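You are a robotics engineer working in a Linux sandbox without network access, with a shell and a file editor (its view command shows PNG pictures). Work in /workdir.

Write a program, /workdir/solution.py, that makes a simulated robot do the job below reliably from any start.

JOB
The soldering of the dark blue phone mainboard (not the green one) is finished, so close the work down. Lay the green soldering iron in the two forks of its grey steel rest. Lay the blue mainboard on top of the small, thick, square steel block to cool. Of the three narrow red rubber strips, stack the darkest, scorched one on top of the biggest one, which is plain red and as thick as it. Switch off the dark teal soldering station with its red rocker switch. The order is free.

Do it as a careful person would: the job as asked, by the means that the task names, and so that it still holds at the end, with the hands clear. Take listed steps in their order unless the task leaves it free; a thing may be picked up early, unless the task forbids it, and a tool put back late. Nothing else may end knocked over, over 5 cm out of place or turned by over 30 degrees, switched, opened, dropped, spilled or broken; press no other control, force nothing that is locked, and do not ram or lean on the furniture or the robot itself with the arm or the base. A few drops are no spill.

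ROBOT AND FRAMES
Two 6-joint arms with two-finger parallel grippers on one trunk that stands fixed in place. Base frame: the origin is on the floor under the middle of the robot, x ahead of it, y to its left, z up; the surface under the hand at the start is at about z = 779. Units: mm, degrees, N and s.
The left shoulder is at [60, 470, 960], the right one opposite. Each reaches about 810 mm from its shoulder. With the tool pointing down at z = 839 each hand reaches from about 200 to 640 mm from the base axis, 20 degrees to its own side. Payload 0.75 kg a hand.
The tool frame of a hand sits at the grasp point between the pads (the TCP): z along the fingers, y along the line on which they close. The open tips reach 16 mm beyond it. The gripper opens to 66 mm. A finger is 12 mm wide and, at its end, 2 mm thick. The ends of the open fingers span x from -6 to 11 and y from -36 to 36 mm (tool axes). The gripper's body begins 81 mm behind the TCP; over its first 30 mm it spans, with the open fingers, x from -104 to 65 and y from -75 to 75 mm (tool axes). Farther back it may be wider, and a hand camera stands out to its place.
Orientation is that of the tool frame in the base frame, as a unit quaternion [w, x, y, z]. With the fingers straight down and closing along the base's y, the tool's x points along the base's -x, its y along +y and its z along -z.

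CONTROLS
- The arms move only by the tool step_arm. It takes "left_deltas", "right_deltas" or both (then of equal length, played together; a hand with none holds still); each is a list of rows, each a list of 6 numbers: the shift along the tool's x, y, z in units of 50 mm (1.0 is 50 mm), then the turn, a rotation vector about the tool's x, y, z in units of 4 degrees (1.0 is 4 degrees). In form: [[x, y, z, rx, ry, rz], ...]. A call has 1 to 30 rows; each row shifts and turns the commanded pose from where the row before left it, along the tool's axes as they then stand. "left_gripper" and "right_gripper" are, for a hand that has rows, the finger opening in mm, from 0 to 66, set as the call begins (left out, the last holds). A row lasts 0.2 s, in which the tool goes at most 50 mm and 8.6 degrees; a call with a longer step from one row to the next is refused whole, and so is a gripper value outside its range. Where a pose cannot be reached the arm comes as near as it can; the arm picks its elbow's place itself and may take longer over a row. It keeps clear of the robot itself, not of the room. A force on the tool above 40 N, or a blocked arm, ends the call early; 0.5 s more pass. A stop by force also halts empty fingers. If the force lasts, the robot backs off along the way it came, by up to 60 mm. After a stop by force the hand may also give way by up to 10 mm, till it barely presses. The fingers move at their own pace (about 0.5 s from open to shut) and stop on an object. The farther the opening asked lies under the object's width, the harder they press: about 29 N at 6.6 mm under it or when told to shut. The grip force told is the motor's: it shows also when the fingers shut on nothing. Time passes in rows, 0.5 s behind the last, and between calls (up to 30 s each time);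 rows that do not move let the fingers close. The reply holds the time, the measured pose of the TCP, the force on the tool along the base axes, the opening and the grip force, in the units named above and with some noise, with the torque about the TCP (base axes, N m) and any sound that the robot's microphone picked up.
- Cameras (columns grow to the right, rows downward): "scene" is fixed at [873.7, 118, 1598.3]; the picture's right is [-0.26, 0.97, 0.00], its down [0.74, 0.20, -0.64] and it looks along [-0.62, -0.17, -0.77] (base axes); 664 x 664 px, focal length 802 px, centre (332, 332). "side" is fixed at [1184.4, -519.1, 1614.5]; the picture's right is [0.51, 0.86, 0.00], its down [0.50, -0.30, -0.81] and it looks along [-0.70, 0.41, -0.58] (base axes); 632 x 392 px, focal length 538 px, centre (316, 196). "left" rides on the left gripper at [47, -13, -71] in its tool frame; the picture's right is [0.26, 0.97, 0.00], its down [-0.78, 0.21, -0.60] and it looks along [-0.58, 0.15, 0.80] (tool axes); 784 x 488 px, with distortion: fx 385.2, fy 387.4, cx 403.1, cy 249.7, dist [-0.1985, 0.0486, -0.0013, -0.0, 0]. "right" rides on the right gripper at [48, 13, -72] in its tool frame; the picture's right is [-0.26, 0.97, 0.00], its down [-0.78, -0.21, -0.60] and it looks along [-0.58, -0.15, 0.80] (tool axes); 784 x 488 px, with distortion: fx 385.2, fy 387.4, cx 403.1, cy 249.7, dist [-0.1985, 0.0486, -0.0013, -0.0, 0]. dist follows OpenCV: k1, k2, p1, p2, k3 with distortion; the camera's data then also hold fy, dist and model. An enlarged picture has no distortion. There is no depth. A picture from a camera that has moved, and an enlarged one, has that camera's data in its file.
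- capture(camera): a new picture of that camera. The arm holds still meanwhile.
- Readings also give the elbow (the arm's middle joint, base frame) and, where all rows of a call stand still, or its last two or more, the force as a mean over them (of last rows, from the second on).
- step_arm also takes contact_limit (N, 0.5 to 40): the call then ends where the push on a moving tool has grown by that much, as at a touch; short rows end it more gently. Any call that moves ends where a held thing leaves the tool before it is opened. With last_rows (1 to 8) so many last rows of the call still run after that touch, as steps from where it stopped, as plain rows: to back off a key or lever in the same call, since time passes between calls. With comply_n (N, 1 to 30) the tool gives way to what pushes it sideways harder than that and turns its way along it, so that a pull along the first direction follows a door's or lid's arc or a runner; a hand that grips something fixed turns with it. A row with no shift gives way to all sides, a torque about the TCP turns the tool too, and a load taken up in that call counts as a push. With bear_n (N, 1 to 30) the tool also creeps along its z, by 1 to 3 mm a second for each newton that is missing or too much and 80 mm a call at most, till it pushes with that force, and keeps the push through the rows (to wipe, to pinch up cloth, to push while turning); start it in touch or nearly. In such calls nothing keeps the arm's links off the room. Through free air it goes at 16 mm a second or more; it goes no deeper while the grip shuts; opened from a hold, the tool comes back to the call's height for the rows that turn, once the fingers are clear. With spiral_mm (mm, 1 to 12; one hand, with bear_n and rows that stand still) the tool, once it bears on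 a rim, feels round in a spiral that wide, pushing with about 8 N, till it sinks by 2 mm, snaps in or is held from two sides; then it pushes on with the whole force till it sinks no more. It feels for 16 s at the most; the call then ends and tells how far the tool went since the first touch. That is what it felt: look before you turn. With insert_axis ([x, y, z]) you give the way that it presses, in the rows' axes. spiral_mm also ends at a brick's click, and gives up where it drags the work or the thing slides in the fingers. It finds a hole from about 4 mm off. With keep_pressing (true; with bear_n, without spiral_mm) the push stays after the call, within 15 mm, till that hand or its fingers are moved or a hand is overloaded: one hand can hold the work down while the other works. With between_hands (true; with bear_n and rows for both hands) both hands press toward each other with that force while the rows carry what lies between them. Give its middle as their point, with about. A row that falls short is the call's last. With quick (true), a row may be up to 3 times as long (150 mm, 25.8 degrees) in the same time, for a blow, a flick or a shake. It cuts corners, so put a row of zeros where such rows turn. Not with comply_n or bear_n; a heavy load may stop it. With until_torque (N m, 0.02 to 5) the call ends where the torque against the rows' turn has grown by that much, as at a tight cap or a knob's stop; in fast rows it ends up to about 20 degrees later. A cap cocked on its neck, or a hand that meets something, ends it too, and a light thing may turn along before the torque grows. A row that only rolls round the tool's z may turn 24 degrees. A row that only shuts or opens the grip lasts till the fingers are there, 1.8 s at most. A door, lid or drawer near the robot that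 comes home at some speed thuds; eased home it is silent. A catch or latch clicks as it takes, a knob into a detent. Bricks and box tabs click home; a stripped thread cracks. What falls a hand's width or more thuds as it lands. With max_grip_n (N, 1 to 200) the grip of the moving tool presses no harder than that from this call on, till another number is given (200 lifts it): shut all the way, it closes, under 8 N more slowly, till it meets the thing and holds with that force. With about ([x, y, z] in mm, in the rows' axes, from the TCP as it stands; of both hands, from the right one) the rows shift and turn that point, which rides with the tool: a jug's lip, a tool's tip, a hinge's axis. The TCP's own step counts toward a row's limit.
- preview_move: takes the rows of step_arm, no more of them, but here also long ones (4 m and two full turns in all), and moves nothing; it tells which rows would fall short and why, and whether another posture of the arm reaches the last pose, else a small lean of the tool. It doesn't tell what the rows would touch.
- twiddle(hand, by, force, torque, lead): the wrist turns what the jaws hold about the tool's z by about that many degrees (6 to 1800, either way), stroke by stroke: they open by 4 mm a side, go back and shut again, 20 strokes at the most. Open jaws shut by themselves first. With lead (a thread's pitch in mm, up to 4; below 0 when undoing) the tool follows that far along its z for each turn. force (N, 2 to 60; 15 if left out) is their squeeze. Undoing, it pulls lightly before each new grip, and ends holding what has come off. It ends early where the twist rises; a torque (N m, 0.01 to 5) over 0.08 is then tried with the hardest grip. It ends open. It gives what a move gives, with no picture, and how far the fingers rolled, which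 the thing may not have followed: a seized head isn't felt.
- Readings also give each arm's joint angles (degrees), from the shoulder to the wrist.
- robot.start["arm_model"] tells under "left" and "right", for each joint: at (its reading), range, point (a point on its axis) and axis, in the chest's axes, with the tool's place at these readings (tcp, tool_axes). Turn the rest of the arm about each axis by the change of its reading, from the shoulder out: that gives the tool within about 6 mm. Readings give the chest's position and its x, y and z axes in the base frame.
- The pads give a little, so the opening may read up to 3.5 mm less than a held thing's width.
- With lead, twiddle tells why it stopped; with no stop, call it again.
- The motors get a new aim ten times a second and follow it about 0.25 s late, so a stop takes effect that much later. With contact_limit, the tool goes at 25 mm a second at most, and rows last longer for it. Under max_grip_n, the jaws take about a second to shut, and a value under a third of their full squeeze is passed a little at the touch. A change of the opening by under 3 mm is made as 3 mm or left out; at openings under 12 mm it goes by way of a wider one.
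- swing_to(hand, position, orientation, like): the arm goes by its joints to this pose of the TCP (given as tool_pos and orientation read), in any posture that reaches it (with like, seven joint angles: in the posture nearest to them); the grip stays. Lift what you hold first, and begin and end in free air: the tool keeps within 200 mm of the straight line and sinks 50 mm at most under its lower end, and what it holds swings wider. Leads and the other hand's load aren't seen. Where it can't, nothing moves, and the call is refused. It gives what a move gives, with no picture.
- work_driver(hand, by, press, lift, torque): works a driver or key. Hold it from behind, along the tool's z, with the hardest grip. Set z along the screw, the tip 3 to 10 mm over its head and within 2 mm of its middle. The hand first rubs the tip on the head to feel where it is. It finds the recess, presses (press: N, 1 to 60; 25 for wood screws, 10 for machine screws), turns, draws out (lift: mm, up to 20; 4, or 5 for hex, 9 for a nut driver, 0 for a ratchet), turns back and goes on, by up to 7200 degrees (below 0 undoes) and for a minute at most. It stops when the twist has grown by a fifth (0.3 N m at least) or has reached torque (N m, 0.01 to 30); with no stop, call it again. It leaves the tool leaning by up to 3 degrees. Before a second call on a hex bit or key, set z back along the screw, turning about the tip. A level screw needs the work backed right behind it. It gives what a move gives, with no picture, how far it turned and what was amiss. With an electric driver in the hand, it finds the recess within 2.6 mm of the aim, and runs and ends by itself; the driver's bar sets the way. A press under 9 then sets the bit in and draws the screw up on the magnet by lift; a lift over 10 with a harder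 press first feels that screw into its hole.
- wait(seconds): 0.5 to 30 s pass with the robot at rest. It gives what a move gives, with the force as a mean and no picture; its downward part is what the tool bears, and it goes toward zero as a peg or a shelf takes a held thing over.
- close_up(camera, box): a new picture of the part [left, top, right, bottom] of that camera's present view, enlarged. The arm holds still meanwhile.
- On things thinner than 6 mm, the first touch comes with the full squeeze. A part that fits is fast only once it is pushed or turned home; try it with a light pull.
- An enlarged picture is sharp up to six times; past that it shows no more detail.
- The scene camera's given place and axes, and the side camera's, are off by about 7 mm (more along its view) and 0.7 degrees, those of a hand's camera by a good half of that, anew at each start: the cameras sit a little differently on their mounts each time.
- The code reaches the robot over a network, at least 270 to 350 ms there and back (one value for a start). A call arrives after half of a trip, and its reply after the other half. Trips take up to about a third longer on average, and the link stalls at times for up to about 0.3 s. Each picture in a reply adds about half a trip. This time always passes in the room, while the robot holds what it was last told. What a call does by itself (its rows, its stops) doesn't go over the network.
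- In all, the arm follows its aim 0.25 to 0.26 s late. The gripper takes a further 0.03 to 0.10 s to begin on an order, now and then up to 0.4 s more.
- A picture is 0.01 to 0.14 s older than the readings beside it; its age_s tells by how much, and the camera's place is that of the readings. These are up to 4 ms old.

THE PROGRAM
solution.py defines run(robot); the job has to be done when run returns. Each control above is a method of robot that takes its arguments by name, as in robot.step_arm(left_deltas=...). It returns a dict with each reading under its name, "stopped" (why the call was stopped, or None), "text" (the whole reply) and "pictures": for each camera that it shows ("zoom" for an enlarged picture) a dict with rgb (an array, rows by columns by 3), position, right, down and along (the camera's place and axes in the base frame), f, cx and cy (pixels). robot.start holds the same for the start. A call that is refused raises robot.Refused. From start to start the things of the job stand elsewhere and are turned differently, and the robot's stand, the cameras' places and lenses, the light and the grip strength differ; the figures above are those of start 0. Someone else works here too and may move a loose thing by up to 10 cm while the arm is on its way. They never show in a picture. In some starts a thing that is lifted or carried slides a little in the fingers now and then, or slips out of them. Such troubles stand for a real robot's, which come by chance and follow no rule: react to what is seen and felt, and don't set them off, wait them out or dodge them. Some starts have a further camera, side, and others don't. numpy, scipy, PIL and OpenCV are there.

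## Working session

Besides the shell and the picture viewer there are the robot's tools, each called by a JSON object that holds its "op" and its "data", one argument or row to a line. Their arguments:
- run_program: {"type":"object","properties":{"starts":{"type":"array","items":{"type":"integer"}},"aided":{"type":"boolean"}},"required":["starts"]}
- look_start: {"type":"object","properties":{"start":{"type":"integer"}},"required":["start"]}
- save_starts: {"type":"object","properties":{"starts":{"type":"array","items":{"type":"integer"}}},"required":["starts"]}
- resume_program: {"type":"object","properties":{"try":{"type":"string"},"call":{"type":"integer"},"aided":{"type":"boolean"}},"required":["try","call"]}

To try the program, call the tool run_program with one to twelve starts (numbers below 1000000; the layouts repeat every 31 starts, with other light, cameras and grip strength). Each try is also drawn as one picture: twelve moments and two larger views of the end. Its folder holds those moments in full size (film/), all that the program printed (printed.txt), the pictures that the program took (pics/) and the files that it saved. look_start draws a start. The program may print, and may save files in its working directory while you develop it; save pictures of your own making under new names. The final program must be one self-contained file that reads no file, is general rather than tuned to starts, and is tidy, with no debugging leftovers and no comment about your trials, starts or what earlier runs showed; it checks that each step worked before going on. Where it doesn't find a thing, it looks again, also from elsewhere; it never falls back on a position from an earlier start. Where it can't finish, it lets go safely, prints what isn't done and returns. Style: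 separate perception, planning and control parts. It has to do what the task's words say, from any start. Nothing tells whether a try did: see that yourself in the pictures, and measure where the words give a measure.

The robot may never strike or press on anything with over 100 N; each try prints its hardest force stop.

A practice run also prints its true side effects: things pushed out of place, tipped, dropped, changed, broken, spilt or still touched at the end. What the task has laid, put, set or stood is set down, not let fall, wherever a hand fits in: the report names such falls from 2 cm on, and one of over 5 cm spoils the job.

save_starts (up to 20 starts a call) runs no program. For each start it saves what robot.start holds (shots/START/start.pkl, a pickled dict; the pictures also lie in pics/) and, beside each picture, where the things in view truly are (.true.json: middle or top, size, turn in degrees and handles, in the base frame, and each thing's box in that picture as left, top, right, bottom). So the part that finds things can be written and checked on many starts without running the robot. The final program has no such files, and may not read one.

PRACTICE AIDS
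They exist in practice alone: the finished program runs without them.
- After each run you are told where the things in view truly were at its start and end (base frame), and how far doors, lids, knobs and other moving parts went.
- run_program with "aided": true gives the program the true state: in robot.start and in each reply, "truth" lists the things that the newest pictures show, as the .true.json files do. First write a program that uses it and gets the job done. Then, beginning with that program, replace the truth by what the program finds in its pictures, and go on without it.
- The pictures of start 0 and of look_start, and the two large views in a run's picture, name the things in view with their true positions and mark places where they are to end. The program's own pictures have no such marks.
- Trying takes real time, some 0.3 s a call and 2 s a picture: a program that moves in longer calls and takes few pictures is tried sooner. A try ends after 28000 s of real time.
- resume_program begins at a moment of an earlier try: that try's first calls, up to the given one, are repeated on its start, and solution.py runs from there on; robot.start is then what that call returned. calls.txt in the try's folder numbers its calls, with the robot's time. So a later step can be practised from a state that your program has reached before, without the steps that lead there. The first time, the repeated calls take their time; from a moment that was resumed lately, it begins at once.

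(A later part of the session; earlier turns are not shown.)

{"op": "run_program", "data": {
  "starts": [0],
  "aided": true
}}

```text
start 0: the program crashed; ended at 45 s after 25 calls; force stops 0; side effects: iron is still touched; picture: runs/006_start0/film.png
truly, at the start (base frame, mm): soldering iron middle [321.0, 3.0, 795.0], turned -101.0 degrees; iron rest top [347.0, -155.0, 804.0], turned -90.0 degrees; blue phone mainboard middle [324.0, 135.0, 790.0], turned -90.0 degrees; steel bench block middle [331.0, 217.0, 793.0], turned -90.0 degrees; scorched rubber block middle [361.0, 125.0, 792.0], turned -90.0 degrees; long rubber block middle [417.0, 225.0, 787.0], turned 0.0 degrees; soldering station switch middle [606.0, -118.0, 830.0], turned to 12.0 degrees (shut -12.0, open 12.0); iron rest middle [347.0, -155.0, 800.0], turned 0.0 degrees; wide rubber offcut middle [390.0, -54.0, 785.0], turned 0.0 degrees; flat file middle [412.0, -52.0, 789.0], turned -83.0 degrees; tin heat shield middle [392.0, 23.0, 788.0], turned -90.0 degrees; tweezers arm middle [411.0, 23.0, 793.0], turned to -0.0 degrees (shut 0.0, open 5.0); curved tweezers middle [413.0, 32.0, 792.0], turned -55.0 degrees; black key flex middle [441.0, -50.0, 783.0], turned -94.0 degrees; red soldering pad middle [372.0, 70.0, 785.0], turned -92.0 degrees; charging board middle [353.0, 264.0, 781.0], turned -28.0 degrees
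truly, at the end (base frame, mm): soldering iron middle [328.0, 1.0, 849.0], turned -101.0 degrees; iron rest top [347.0, -155.0, 804.0], turned -90.0 degrees; blue phone mainboard middle [324.0, 135.0, 790.0], turned -90.0 degrees; steel bench block middle [331.0, 217.0, 793.0], turned -90.0 degrees; scorched rubber block middle [361.0, 125.0, 792.0], turned -90.0 degrees; long rubber block middle [417.0, 225.0, 787.0], turned 0.0 degrees; soldering station switch middle [606.0, -118.0, 830.0], turned to 12.0 degrees (shut -12.0, open 12.0); tiny screw middle [372.0, -30.0, 789.0], turned -10.0 degrees; wide rubber offcut middle [390.0, -54.0, 785.0], turned 0.0 degrees; tin heat shield middle [392.0, 23.0, 788.0], turned -90.0 degrees; flat file middle [412.0, -52.0, 789.0], turned -83.0 degrees; tweezers arm middle [411.0, 23.0, 793.0], turned to -0.0 degrees (shut 0.0, open 5.0); curved tweezers middle [413.0, 32.0, 792.0], turned -55.0 degrees; red soldering pad middle [372.0, 70.0, 785.0], turned -92.0 degrees; key flex strip middle [408.0, 53.0, 788.0], turned -42.0 degrees; small lithium cell middle [441.0, 19.0, 790.0], turned -140.0 degrees
truly, parts that move: soldering station switch turns from -12 (shut) to 12 (open) degrees: 12 at the start, 12 to 12 on the way, 12 at the end; tweezers arm turns from 0 (shut) to 5 (open) degrees: -0 at the start, -0 to -0 on the way, -0 at the end; heating plate switch turns from -12 (shut) to 12 (open) degrees: -12 at the start, -12 to -12 on the way, -12 at the end; heating plate dial turns from 0 (shut) to 240 (open) degrees: 0 at the start, 0 to 0 on the way, 0 at the end; charger switch turns from -12 (shut) to 12 (open) degrees: -12 at the start, -12 to -12 on the way, -12 at the end; earbud case lid turns from 0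 (shut) to 105 (open) degrees: -0 at the start, -0 to -0 on the way, -0 at the end; curing box lid turns from 0 (shut) to 100 (open) degrees: -0 at the start, -0 to -0 on the way, -0 at the end; curing box button slides from 0 (shut) to 2 (open) mm: -0 at the start, -0 to -0 on the way, -0 at the end
Traceback (most recent call last):
  File "solution.py", line 697, in run
    _run(_Tap(robot))
    ~~~~^^^^^^^^^^^^^
  File "solution.py", line 649, in run
    t=T('iron rest'); g=tool_pose([t['centre'][0],t['centre'][1],804+TIP-1],t['yaw']+90); g=g.shifted(-g.R[:,0]*2.6)
  File "solution.py", line 613, in T
    return [t for t in robot.truth if t['name']==name and 'centre' in t][0]
           ~~~~~~~~~~~~~~~~~~~~~~~~~~~~~~~~~~~~~~~~~~~~~~~~~~~~~~~~~~~~~^^^
IndexError: list index out of range
```

```bash
cd /workdir && ls && cat src/10_geometry.py && cat runs/006_start0/notes.txt
```

```text
cams0.pkl
cams1.pkl
cams16.pkl
cams2.pkl
cams27.pkl
cams7.pkl
err0.pkl
err1.pkl
err16.pkl
err2.pkl
err27.pkl
err7.pkl
explib.py
fing.py
fing2.py
fitq.py
fric.py
geo.py
kin.py
loc.py
mont.py
pics
runs
shots
solution.py
src
start0
tab.py
tloc.py
v
"""Closes down a soldering bench: iron into its rest, strip onto strip, board onto block, station off.

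Units are mm and degrees, in the robot's base frame. The parts, in order:
geometry, perception (where the hands are, where the things are), planning, control, the job.
"""
from dataclasses import dataclass, field, replace

import cv2
import numpy as np
from scipy.ndimage import map_coordinates
from scipy.optimize import least_squares
from scipy.spatial.transform import Rotation

HANDS = ("left", "right")
BENCH_Z = 780.0
MAT_Z = BENCH_Z + 3.0
PAD_Z = MAT_Z + 5.0
TIP = 16.0                              # the fingertips reach this far beyond the TCP
OPEN = 66.0
UP = np.array([0.0, 0.0, 1.0])


class Failed(Exception):
    """A step did not work out."""


# ======================================================================================
# Geometry
# ======================================================================================

def turn(vector):
    """Rotation matrix of a rotation vector in degrees."""
    return cv2.Rodrigues(np.radians(np.asarray(vector, float)))[0]


def turn_vector(matrix):
    return Rotation.from_matrix(matrix).as_rotvec(degrees=True)


def wrap(angle, period=360.0):
    return (angle + period / 2) % period - period / 2


def direction(yaw):
    return np.array([np.cos(np.radians(yaw)), np.sin(np.radians(yaw)), 0.0])


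def bearing(vector):
    return float(np.degrees(np.arctan2(vector[1], vector[0])))


def unit(vectors):
    return vectors / np.linalg.norm(vectors, axis=-1, keepdims=True)


@dataclass
class Pose:
    p: np.ndarray
    R: np.ndarray

    def __matmul__(self, other):
        return Pose(self.p + self.R @ other.p, self.R @ other.R)

    def inverse(self):
        return Pose(-self.R.T @ self.p, self.R.T)

    def outer(self, points):
        return np.asarray(points) @ self.R.T + self.p

    def inner(self, points):
        return (np.asarray(points) - self.p) @ self.R

    def nudged(self, step):
        """Shifted by step[:3] and turned about its own origin by step[3:], in outer axes."""
        return Pose(self.p + step[:3], turn(step[3:]) @ self.R)

    def minus(self, other):
        return np.r_[self.p - other.p, turn_vector(self.R @ other.R.T)]

    def shifted(self, shift):
        return Pose(self.p + shift, self.R)


def tool_pose(position, heading, lean=0.0):
    """Fingers down, the hand's camera facing `heading`; `lean` swings the fingers that way."""
    return Pose(np.array(position, float),
                turn(heading * UP) @ turn([0, -lean, 0]) @ np.diag([-1.0, 1.0, -1.0]))


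def nearest_rotation(columns):
    u, _, vt = np.linalg.svd(np.array(columns, float).T)
    return u @ vt


@dataclass
class View:
    """A picture with its camera. `hidden` marks the pixels that show the robot itself."""
    rgb: np.ndarray
    pose: Pose
    focal: np.ndarray
    centre: np.ndarray
    distortion: np.ndarray
    hidden: np.ndarray = None

    @classmethod
    def of(cls, picture):
        axes = nearest_rotation([picture["right"], picture["down"], picture["along"]])
        return cls(np.ascontiguousarray(picture["rgb"]), Pose(np.array(picture["position"], float), axes),
                   np.array([picture["f"], picture.get("fy", picture["f"])]),
                   np.array([picture["cx"], picture["cy"]]),
                   np.array(picture.get("dist", np.zeros(5)), float))

    def at(self, pose):
        return replace(self, pose=pose)

    def pixels(self, slopes):
        x, y = slopes[..., 0], slopes[..., 1]
        k1, k2, p1, p2, k3 = self.distortion
        r2 = x * x + y * y
        gain = 1 + r2 * (k1 + r2 * (k2 + r2 * k3))
        bent = np.stack([x * gain + 2 * p1 * x * y + p2 * (r2 + 2 * x * x),
                         y * gain + 2 * p2 * x * y + p1 * (r2 + 2 * y * y)], -1)
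        return bent * self.focal + self.centre

    def project(self, points):
        local = self.pose.inner(points)
        return self.pixels(np.clip(local[..., :2] / np.maximum(local[..., 2:], 1e-3), -3, 3))

    def rays(self, pixels):
        pixels = np.asarray(pixels, float)
        slopes = (pixels - self.centre) / self.focal
        for _ in range(25):
            slopes = slopes + (pixels - self.pixels(slopes)) / self.focal
        return unit(np.concatenate([slopes, np.ones_like(slopes[..., :1])], -1) @ self.pose.R.T)

    def lift(self, points, z):
        """The points at height z that the camera sees in line with the given ones."""
        sight = np.asarray(points, float) - self.pose.p
        return self.pose.p + sight * ((np.asarray(z) - self.pose.p[2]) / sight[..., 2])[..., None]


class Chain:
    """The joints of one arm."""

    def __init__(self, model, chest):
        self.used = [i for i, axis in enumerate(model["axis"]) if np.any(axis)]
        self.home = np.array(model["at"])[self.used]
        self.limits = np.array(model["range"])[self.used]
        self.axes = unit(np.array(model["axis"])[self.used])
        self.pivots = np.array(model["point"])[self.used] + chest
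        self.tool = Pose(np.array(model["tcp"]) + chest, nearest_rotation(model["tool_axes"]))

    def forward(self, joints):
        """The tool's pose, and the joints' pivots and axes."""
        link, pivots, axes = Pose(np.zeros(3), np.eye(3)), [], []
        for axis, pivot, angle in zip(self.axes, self.pivots, joints - self.home):
            pivots.append(link.outer(pivot))
            axes.append(link.R @ axis)
            rotation = turn(axis * angle)
            link = link @ Pose(pivot - rotation @ pivot, rotation)
        return link @ self.tool, np.array(pivots), np.array(axes)

    def pose(self, joints):
        return self.forward(joints)[0]

    def jacobian(self, joints, point):
        _, pivots, axes = self.forward(joints)
        return np.r_[np.radians(np.cross(axes, point - pivots)).T, axes.T]

    def solve(self, goal, joints):
        """The joints nearest the given ones that bring the tool to `goal`, or None."""
        for _ in range(80):
            pose = self.pose(joints)
            error = goal.minus(pose)
            if np.abs(error).max() < 1e-3:
                inside = (joints > self.limits[:, 0] + 2) & (joints < self.limits[:, 1] - 2)
                return joints if inside.all() else None
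            step = np.linalg.lstsq(self.jacobian(joints, pose.p), error, rcond=None)[0]
            joints = joints + step * min(1.0, 15 / np.abs(step).max())
        return None
14   shot right 83 99 [ 0.  0.  0. -0.  0.  0.]
14   shot right 77 104 [-0.2  0.2  0.7  0.  -0.  -0.1]
14   shot right 86 102 [-0.   0.1  0.7  0.1 -0.  -0.2]
17 pre [ 0.3  0.   0.9  0.  -0.1 -0.1] 33.9 0.0
18   shot right 99 123 [ 0.1  0.  -0.2  0.  -0.   0. ]
18     soldering iron [321.0, 3.0, 795.0] -101.0 6 [784.0, 805.0] None
19 mid [-0.7  0.4 -1.4 -0.  -0.   0.2] 33.9 0.0
20 down [-0.4 -0.1  0.2  0.1  0.3  0.2] 33.9 0.1
21 shut [ 1.2 -1.   0.2 -0.   0.1  0.1] 10.4 29.2
22   shot right 0 38 [0. 0. 0. 0. 0. 0.]
22     soldering iron [327.0, 2.0, 795.0] -102.0 6 [784.0, 805.0] None
23 lift [-0.5  0.8  4.   0.5 -0.3  0.1] 10.4 28.6
24   shot right 83 105 [ 0.2 -0.1  0.5  0.  -0.1 -0. ]
24     soldering iron [329.0, 0.0, 837.0] -101.0 7 [825.0, 848.0] None
25 Traceback (most recent call last):
  File "solution.py", line 697, in run
    _run(_Tap(robot))
    ~~~~^^^^^^^^^^^^^
  File "solution.py", line 649, in run
    t=T('iron rest'); g=tool_pose([t['centre'][0],t['centre'][1],804+TIP-1],t['yaw']+90); g=g.shifted(-g.R[:,0]*2.6)
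  File "solution.py", line 613, in T
    return [t for t in robot.truth if t['name']==name and 'centre' in t][0]
           ~~~~~~~~~~~~~~~~~~~~~~~~~~~~~~~~~~~~~~~~~~~~~~~~~~~~~~~~~~~~~^^^
IndexError: list index out of range
```

```bash
cd /workdir && cat src/20_hands.py src/30_things.py
```

```text
# ======================================================================================
# Perception: where the hands truly are
# ======================================================================================

# One finger in tool axes, y counted outward from the face of its pad.
FINGER_OUTLINE = np.array([[12.7, 14.9, -12], [7.9, 0, TIP], [-2.6, 0, 15.4], [-18.6, 4.4, -30]])
FINGER_PARTS = (
    np.array([[8, 0, TIP], [-3, 0, TIP], [14, 18, -17], [-40, 4, -60], [16, 14, -45], [-30, 30, -30]]),
    np.array([[21, 18, -19], [23, 24, -30], [23, 70, -30], [-40, 70, -10], [-40, 10, -60], [20, 16, -45]]),
)


def finger(points, opening, side):
    return (points + [0, opening / 2, 0]) * [1, side, 1]


def sample(image, pixels):
    return map_coordinates(image, [pixels[..., 1], pixels[..., 0]], order=1, mode="nearest")


def finger_mask(view, opening):
    """The pixels that the fingers cover; the view's pose is in tool axes."""
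    mask = np.zeros(view.rgb.shape[:2], np.uint8)
    for side in (-1, 1):
        for part in FINGER_PARTS:
            local = view.pose.inner(finger(part, opening, side))
            hull = cv2.convexHull(np.float32(local[:, :2] / np.maximum(local[:, 2:], 5)))[:, 0]
            rim = np.concatenate([np.linspace(a, b, 30) for a, b in zip(hull, np.roll(hull, -1, 0))])
            cv2.fillPoly(mask, [np.int32(view.pixels(np.clip(rim, -1.6, 1.6)))], 1)
    return cv2.dilate(mask, np.ones((7, 7))) > 0


def fit_mount(views, opening):
    """The camera's true pose in tool axes, from the dark fingers' outline in several pictures."""
    view = views[0]
    brightest = np.max([v.rgb.max(2) for v in views], 0).astype(np.float32) + 8
    shares = np.linspace(0.2, 0.95, 14), np.linspace(0.2, 0.8, 5), np.linspace(0.06, 0.9, 18)
    points, tangents = [], []
    for side in (-1, 1):
        corners = finger(FINGER_OUTLINE, opening, side)
        for a, b, share in zip(corners, corners[1:], shares):
            points += [a + s * (b - a) for s in share]
            tangents += [-side * unit(b - a)] * len(share)
    points, tangents = np.array(points), np.array(tangents)

    def outline(camera):
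        pixels = camera.project(points)
        along = unit(camera.project(points + 0.1 * tangents) - pixels)
        return pixels, np.stack([along[:, 1], -along[:, 0]], -1)

    def misfit(step, found):
        camera = view.at(view.pose.nudged(step))
        planes = unit(np.cross(points - camera.pose.p, tangents))
        return view.focal[0] * (planes * (found @ camera.pose.R.T)).sum(1)

    grid = np.mgrid[-12:13, -12:13, -22:23:2].reshape(3, -1).T @ view.pose.R.T
    pixels, outward = view.project(points - grid[:, None]), 4 * outline(view)[1]
    soft = cv2.GaussianBlur(np.log(brightest), (0, 0), 2.5)
    contrast = np.clip(sample(soft, pixels + outward) - sample(soft, pixels - outward), -1, 1)
    step = np.r_[grid[contrast.mean(1).argmax()], 0, 0, 0]
    sharp = cv2.GaussianBlur(brightest, (0, 0), 0.8)
    rows = np.arange(len(points))
    for span in (8, 4):
        pixels, outward = outline(view.at(view.pose.nudged(step)))
        offsets = np.arange(-span, span + 0.1, 0.25)
        scan, outward = pixels[:, None] + offsets[:, None] * outward[:, None], outward[:, None]
        rise = sample(sharp, scan + outward) - sample(sharp, scan - outward)
        relative = rise / sample(sharp, scan - 3 * outward)
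        best = (rise * (np.abs(offsets - offsets[relative.argmax(1), None]) <= 1.5)).argmax(1)
        edge = scan[rows, best]
        good = (relative[rows, best] > 0.15) & (edge[:, 1] < len(sharp) - 5)
        found = view.rays(edge) @ view.pose.R
        step = least_squares(lambda s: np.r_[misfit(s, found)[good] / 0.5, s[:3] / 6, s[3:] / 0.45],
                             step, loss="soft_l1").x
    if (good & (np.abs(misfit(step, found)) < 1)).mean() < 0.7:
        return None
    return view.pose.nudged(step)


@dataclass
class Plan:
    """Pictures redrawn as seen from straight above: rows run along x, columns along y."""
    rgb: np.ndarray
    seen: np.ndarray
    corner: np.ndarray
    cell: float
    eye: View

    @classmethod
    def of(cls, views, area, z, cell, reach=np.inf):
        """Later views are drawn over earlier ones; all must share one viewpoint."""
        x, y = np.meshgrid(np.arange(area[0], area[1], cell), np.arange(area[2], area[3], cell), indexing="ij")
        points = np.dstack([x, y, np.full(x.shape, float(z))])
        sight = points - views[0].pose.p
        distance = np.linalg.norm(sight, axis=2)
        rgb, seen = np.zeros(points.shape, np.uint8), np.zeros(x.shape, bool)
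        for view in views:
            u, v = np.float32(view.project(points)).transpose(2, 0, 1)
            blur = 0.33 * cell * view.focal[0] / abs(sight[0, 0, 2])
            source = cv2.GaussianBlur(view.rgb, (0, 0), blur) if blur > 0.5 else view.rgb
            free = np.ones(source.shape[:2], np.uint8) if view.hidden is None else np.uint8(~view.hidden)
            free[[0, -1]] = free[:, [0, -1]] = 0
            good = (cv2.remap(free, u, v, cv2.INTER_NEAREST) > 0) & (sight @ view.pose.R[:, 2] > 0.5 * distance)
            good &= (distance < reach) & (-sight[..., 2] > 0.35 * distance)
            rgb[good] = cv2.remap(source, u, v, cv2.INTER_LINEAR)[good]
            seen |= good
        return cls(rgb, seen, np.array([area[0], area[2], z], float), cell, views[0])

    def cells(self, points):
        return (np.asarray(points)[..., :2] - self.corner[:2]) / self.cell

    def points(self, cells):
        cells = np.asarray(cells, float)
        return self.corner + np.concatenate([cells * self.cell, np.zeros_like(cells[..., :1])], -1)

    def smooth(self, image, sigma):
        """Blurs over the seen cells only; sigma is in mm."""
        seen = np.float32(self.seen).reshape(self.seen.shape + (1,) * (image.ndim - 2))
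        weight = cv2.GaussianBlur(seen, (0, 0), sigma / self.cell).reshape(seen.shape)
        return cv2.GaussianBlur(np.float32(image) * seen, (0, 0), sigma / self.cell) / (weight + 1e-4)

    def texture(self):
        root = np.sqrt(np.float32(self.rgb) + 4)
        return (self.smooth(root, 0.8 * self.cell) - self.smooth(root, 5 * self.cell)) * self.seen[..., None]


class Landmarks:
    """Distinct patches of the bench in the scene camera's pictures, to be found again by the hands."""
    HEIGHT = PAD_Z - 2
    COARSE, FINE = (2.0, 10, 32), (0.5, 12, 16)     # cell in mm; half patch and search in cells

    def __init__(self, views, area):
        self.area, self.eye = area, views[0]
        self.plans = {cell: Plan.of(views, area, self.HEIGHT, cell) for cell, _, _ in (self.COARSE, self.FINE)}
        self.textures = {cell: plan.texture() for cell, plan in self.plans.items()}
        plan, texture = self.plans[self.FINE[0]], self.textures[self.FINE[0]]
        strength = sum(cv2.cornerMinEigenVal(layer, 13) for layer in cv2.split(texture))
        strength *= cv2.erode(np.uint8(plan.seen), np.ones((41, 41)), borderValue=0)
        rows, columns = np.array(strength.shape) // 16
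        tiles = strength[:rows * 16, :columns * 16].reshape(rows, 16, columns, 16).swapaxes(1, 2)
        tiles = tiles.reshape(rows, columns, -1)
        peak = tiles.max(2)
        i, j = np.nonzero(peak > np.percentile(peak[peak > 0], 35))
        cells = (16 * np.c_[i, j] + np.c_[divmod(tiles.argmax(2)[i, j], 16)]) // 4 * 4
        self.points = plan.points(cells)
        self.on_pad = cv2.blur(np.float32(Colours(plan).red), (25, 25))[tuple(cells.T)] > 0.9

    def match(self, view, level, most):
        """Which landmarks the view shows, and at which pixels."""
        cell, half, search = level
        plan, rim = Plan.of([view], self.area, self.HEIGHT, cell, reach=450), half + search
        texture = np.pad(plan.texture(), ((rim, rim), (rim, rim), (0, 0)))
        whole = np.pad(cv2.erode(np.uint8(plan.seen), np.ones((2 * half + 1,) * 2), borderValue=0), search)
        cells = np.rint(plan.cells(self.points)).astype(int)
        chosen = np.nonzero(((cells >= half) & (cells < np.array(plan.seen.shape) - half)).all(1))[0]
        chosen = chosen[whole[tuple(cells[chosen].T + search)] > 0]
        chosen = chosen[np.linspace(0, len(chosen) - 1, min(most, len(chosen))).astype(int)]
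        found, places = [], []
        for k in chosen:
            i, j = cells[k]
            patch = self.textures[cell][i - half:i + half + 1, j - half:j + half + 1]
            score = cv2.matchTemplate(texture[i:i + 2 * rim + 1, j:j + 2 * rim + 1], patch, cv2.TM_CCOEFF_NORMED)
            peak = sharp_peak(score * whole[i:i + 2 * search + 1, j:j + 2 * search + 1])
            if peak is not None:
                found.append(k)
                places.append(plan.points(cells[k] + peak - search))
        return np.array(found, int), view.project(np.reshape(places, (-1, 3)))


def sharp_peak(score):
    """Where a correlation has its peak, to a fraction of a cell, if that is high and sharp."""
    i, j = np.unravel_index(score.argmax(), score.shape)
    near = score[max(i - 1, 0):i + 2, max(j - 1, 0):j + 2]
    if score[i, j] < 0.55 or near.shape != (3, 3) or near.min() <= 0:
        return None
    mixed = (near[0, 2] + near[2, 0] - near[0, 0] - near[2, 2]) / 4
    bend = np.array([[2 * near[1, 1] - near[0, 1] - near[2, 1], mixed],
                     [mixed, 2 * near[1, 1] - near[1, 0] - near[1, 2]]])
    if np.linalg.eigvalsh(bend)[0] < 0.015:
        return None
    return [i, j] + np.linalg.solve(bend, [near[2, 1] - near[0, 1], near[1, 2] - near[1, 0]]) / 2


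@dataclass
class Shot:
    hand: str
    joints: np.ndarray
    view: View
    marks: np.ndarray
    pixels: np.ndarray
    agreed: int = 0


class Localiser:
    """Adjusts the scene camera's pose, the joints' offsets, the landmarks' heights and the
    pose of every hand picture together, so that pictures and joint readings agree."""
    SCENE_ERROR = np.array([7, 7, 7, 0.7, 0.7, 0.7])
    OFFSET_ERROR = np.array([1, 1, 1, 3, 3, 3])
    SHOT_ERROR = np.array([0.8, 0.8, 0.8, 0.15, 0.15, 0.15])
    STEPS = 1e-3 * np.eye(6)

    def __init__(self, landmarks, chains):
        self.landmarks, self.chains = landmarks, chains
        self.mounts, self.shots = {}, []
        self.offsets = {hand: np.zeros(6) for hand in HANDS}
        self.scene_step = np.zeros(6)
        self.rises = np.where(landmarks.on_pad, 0.0, MAT_Z + 1 - PAD_Z)

    def scene_pose(self):
        return self.landmarks.eye.pose.nudged(self.scene_step)

    def points(self, scene_step, rises):
        """The landmarks in space. Their rises over the pad scale with the camera's height."""
        told = self.landmarks.eye.pose
        eye = self.landmarks.eye.at(told.nudged(scene_step))
        heights = PAD_Z + rises * (eye.pose.p[2] - PAD_Z) / (told.p[2] - PAD_Z)
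        return eye.lift(eye.pose.outer(told.inner(self.landmarks.points)), heights)

    def camera_pose(self, hand, joints):
        return self.chains[hand].pose(joints + self.offsets[hand]) @ self.mounts[hand]

    def on_map(self, view):
        """The view's camera in the frame of the landmarks, which is that of the scene camera as told."""
        told, true = self.landmarks.eye.pose, self.scene_pose()
        pose = told @ true.inverse() @ view.pose
        aim = view.lift(view.pose.p + view.rays(view.centre * [1, 0.5]), PAD_Z)
        mapped = told.outer(true.inner(aim))
        stretch = (PAD_Z - told.p[2]) / (mapped[2] - told.p[2])
        return view.at(Pose(told.p + stretch * (pose.p - told.p), pose.R))

    def rough(self, view):
        """The view, moved so that its large features fall on the map's."""
        marks, pixels = self.landmarks.match(view, Landmarks.COARSE, 200)
        if len(marks) < 10:
            return None
        points = self.landmarks.points[marks]
        seen = view.lift(view.pose.p + view.rays(pixels), Landmarks.HEIGHT)
        good = cv2.estimateAffine2D(np.float32(points[:, :2]), np.float32(seen[:, :2]),
                                    ransacReprojThreshold=7.0)[1][:, 0] > 0
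        if good.sum() < 10:
            return None
        points, pixels = points[good], pixels[good]
        spread = 4 * view.focal[0] / np.linalg.norm(points - view.pose.p, axis=1, keepdims=True)

        def misfit(step):
            errors = (view.at(view.pose.nudged(step)).project(points) - pixels) / spread
            return np.r_[errors.ravel(), step[:3] / 20, step[3:] / 5]
        return view.at(view.pose.nudged(least_squares(misfit, np.zeros(6), loss="cauchy").x))

    def add(self, hand, joints, view):
        """Takes in a hand's picture, and returns it as a shot with the camera's true pose."""
        view = view.at(self.camera_pose(hand, joints))
        shot = Shot(hand, joints, view, np.zeros(0, int), np.zeros((0, 2)))
        known = any(s.hand == hand for s in self.shots)
        guess = self.on_map(view) if known else self.rough(self.on_map(view))
        if guess is None:
            return shot
        shot.marks, shot.pixels = self.landmarks.match(guess, Landmarks.FINE, 320)
        if len(shot.marks) < (40 if known else 80):
            return shot
        if not known:
            shot.view = view.at(view.pose.nudged(guess.pose.minus(self.on_map(view).pose)))
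        self.shots.append(shot)
        self.adjust(4 if known else 10)
        return shot

    def adjust(self, rounds):
        """Gauss-Newton steps with soft limits on outliers; the heights are eliminated first."""
        size = 18 + 6 * len(self.shots)
        on_pad = self.landmarks.on_pad
        for left in range(rounds, 0, -1):
            softness = max(1.0, 1.6 ** (left - 4))
            points = self.points(self.scene_step, self.rises)
            moved = [self.points(self.scene_step + step, self.rises) for step in self.STEPS]
            raised = self.points(self.scene_step, self.rises + 1e-3)
            prior = 1 / np.r_[self.SCENE_ERROR, self.OFFSET_ERROR, self.OFFSET_ERROR] ** 2
            normal, slope = np.diag(np.r_[prior, np.zeros(size - 18)]), np.zeros(size)
            slope[:18] = prior * np.r_[self.scene_step, self.offsets["left"], self.offsets["right"]]
            excess = self.rises - np.where(on_pad, 0, MAT_Z + 1 - PAD_Z)
            stiffness = 1 / (np.where(on_pad, 0.4 * softness, 5.0) ** 2 + excess ** 2)
            pull, coupling = stiffness * excess, np.zeros((len(points), size))
            for n, shot in enumerate(self.shots):
                view, k, own = shot.view, shot.marks, 18 + 6 * n + np.arange(6)
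                pixels = view.project(points[k])
                noise = np.hypot(0.4, 0.25 * view.focal[0] / np.linalg.norm(points[k] - view.pose.p, axis=1))
                misses = np.linalg.norm(pixels - shot.pixels, axis=1) / noise
                shot.agreed = int((misses < 2).sum())
                weight = (1 / noise / np.sqrt(1 + 0.5 * (misses / softness) ** 2))[:, None]
                errors = (pixels - shot.pixels) * weight
                trials = [view.project(m[k]) for m in moved]
                trials += [view.at(view.pose.nudged(step)).project(points[k]) for step in self.STEPS]
                by_pose = np.stack([(t - pixels) * 1e3 * weight for t in trials], -1)
                by_rise = (view.project(raised[k]) - pixels) * 1e3 * weight
                index = np.r_[0:6, own]
                normal[np.ix_(index, index)] += np.einsum("nij,nik->jk", by_pose, by_pose)
                slope[index] += np.einsum("nij,ni->j", by_pose, errors)
                coupling[np.ix_(k, index)] += np.einsum("nij,ni->nj", by_pose, by_rise)
                stiffness[k] += (by_rise ** 2).sum(1)
                pull[k] += (by_rise * errors).sum(1)

                arm = self.chains[shot.hand].jacobian(shot.joints + self.offsets[shot.hand], view.pose.p)
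                by_joint = np.c_[-arm, np.eye(6)] / self.SHOT_ERROR[:, None]
                errors = view.pose.minus(self.camera_pose(shot.hand, shot.joints)) / self.SHOT_ERROR
                index = np.r_[6 + 6 * HANDS.index(shot.hand) + np.arange(6), own]
                normal[np.ix_(index, index)] += by_joint.T @ by_joint
                slope[index] += by_joint.T @ errors
            step = -np.linalg.solve(normal - coupling.T @ (coupling / stiffness[:, None]),
                                    slope - coupling.T @ (pull / stiffness))
            self.rises -= (pull + coupling @ step) / stiffness
            scene, left_arm, right_arm, *shots = step.reshape(-1, 6)
            self.scene_step += scene
            self.offsets["left"] += left_arm
            self.offsets["right"] += right_arm
            for shot, change in zip(self.shots, shots):
                shot.view = shot.view.at(shot.view.pose.nudged(change))


class Colours:
    def __init__(self, plan):
        hue, saturation, value = cv2.split(np.float32(cv2.cvtColor(plan.rgb, cv2.COLOR_RGB2HSV_FULL)))
        hue *= 360 / 256
        self.red = (np.abs(wrap(hue - 8)) < 22) & (saturation > 110) & plan.seen
```

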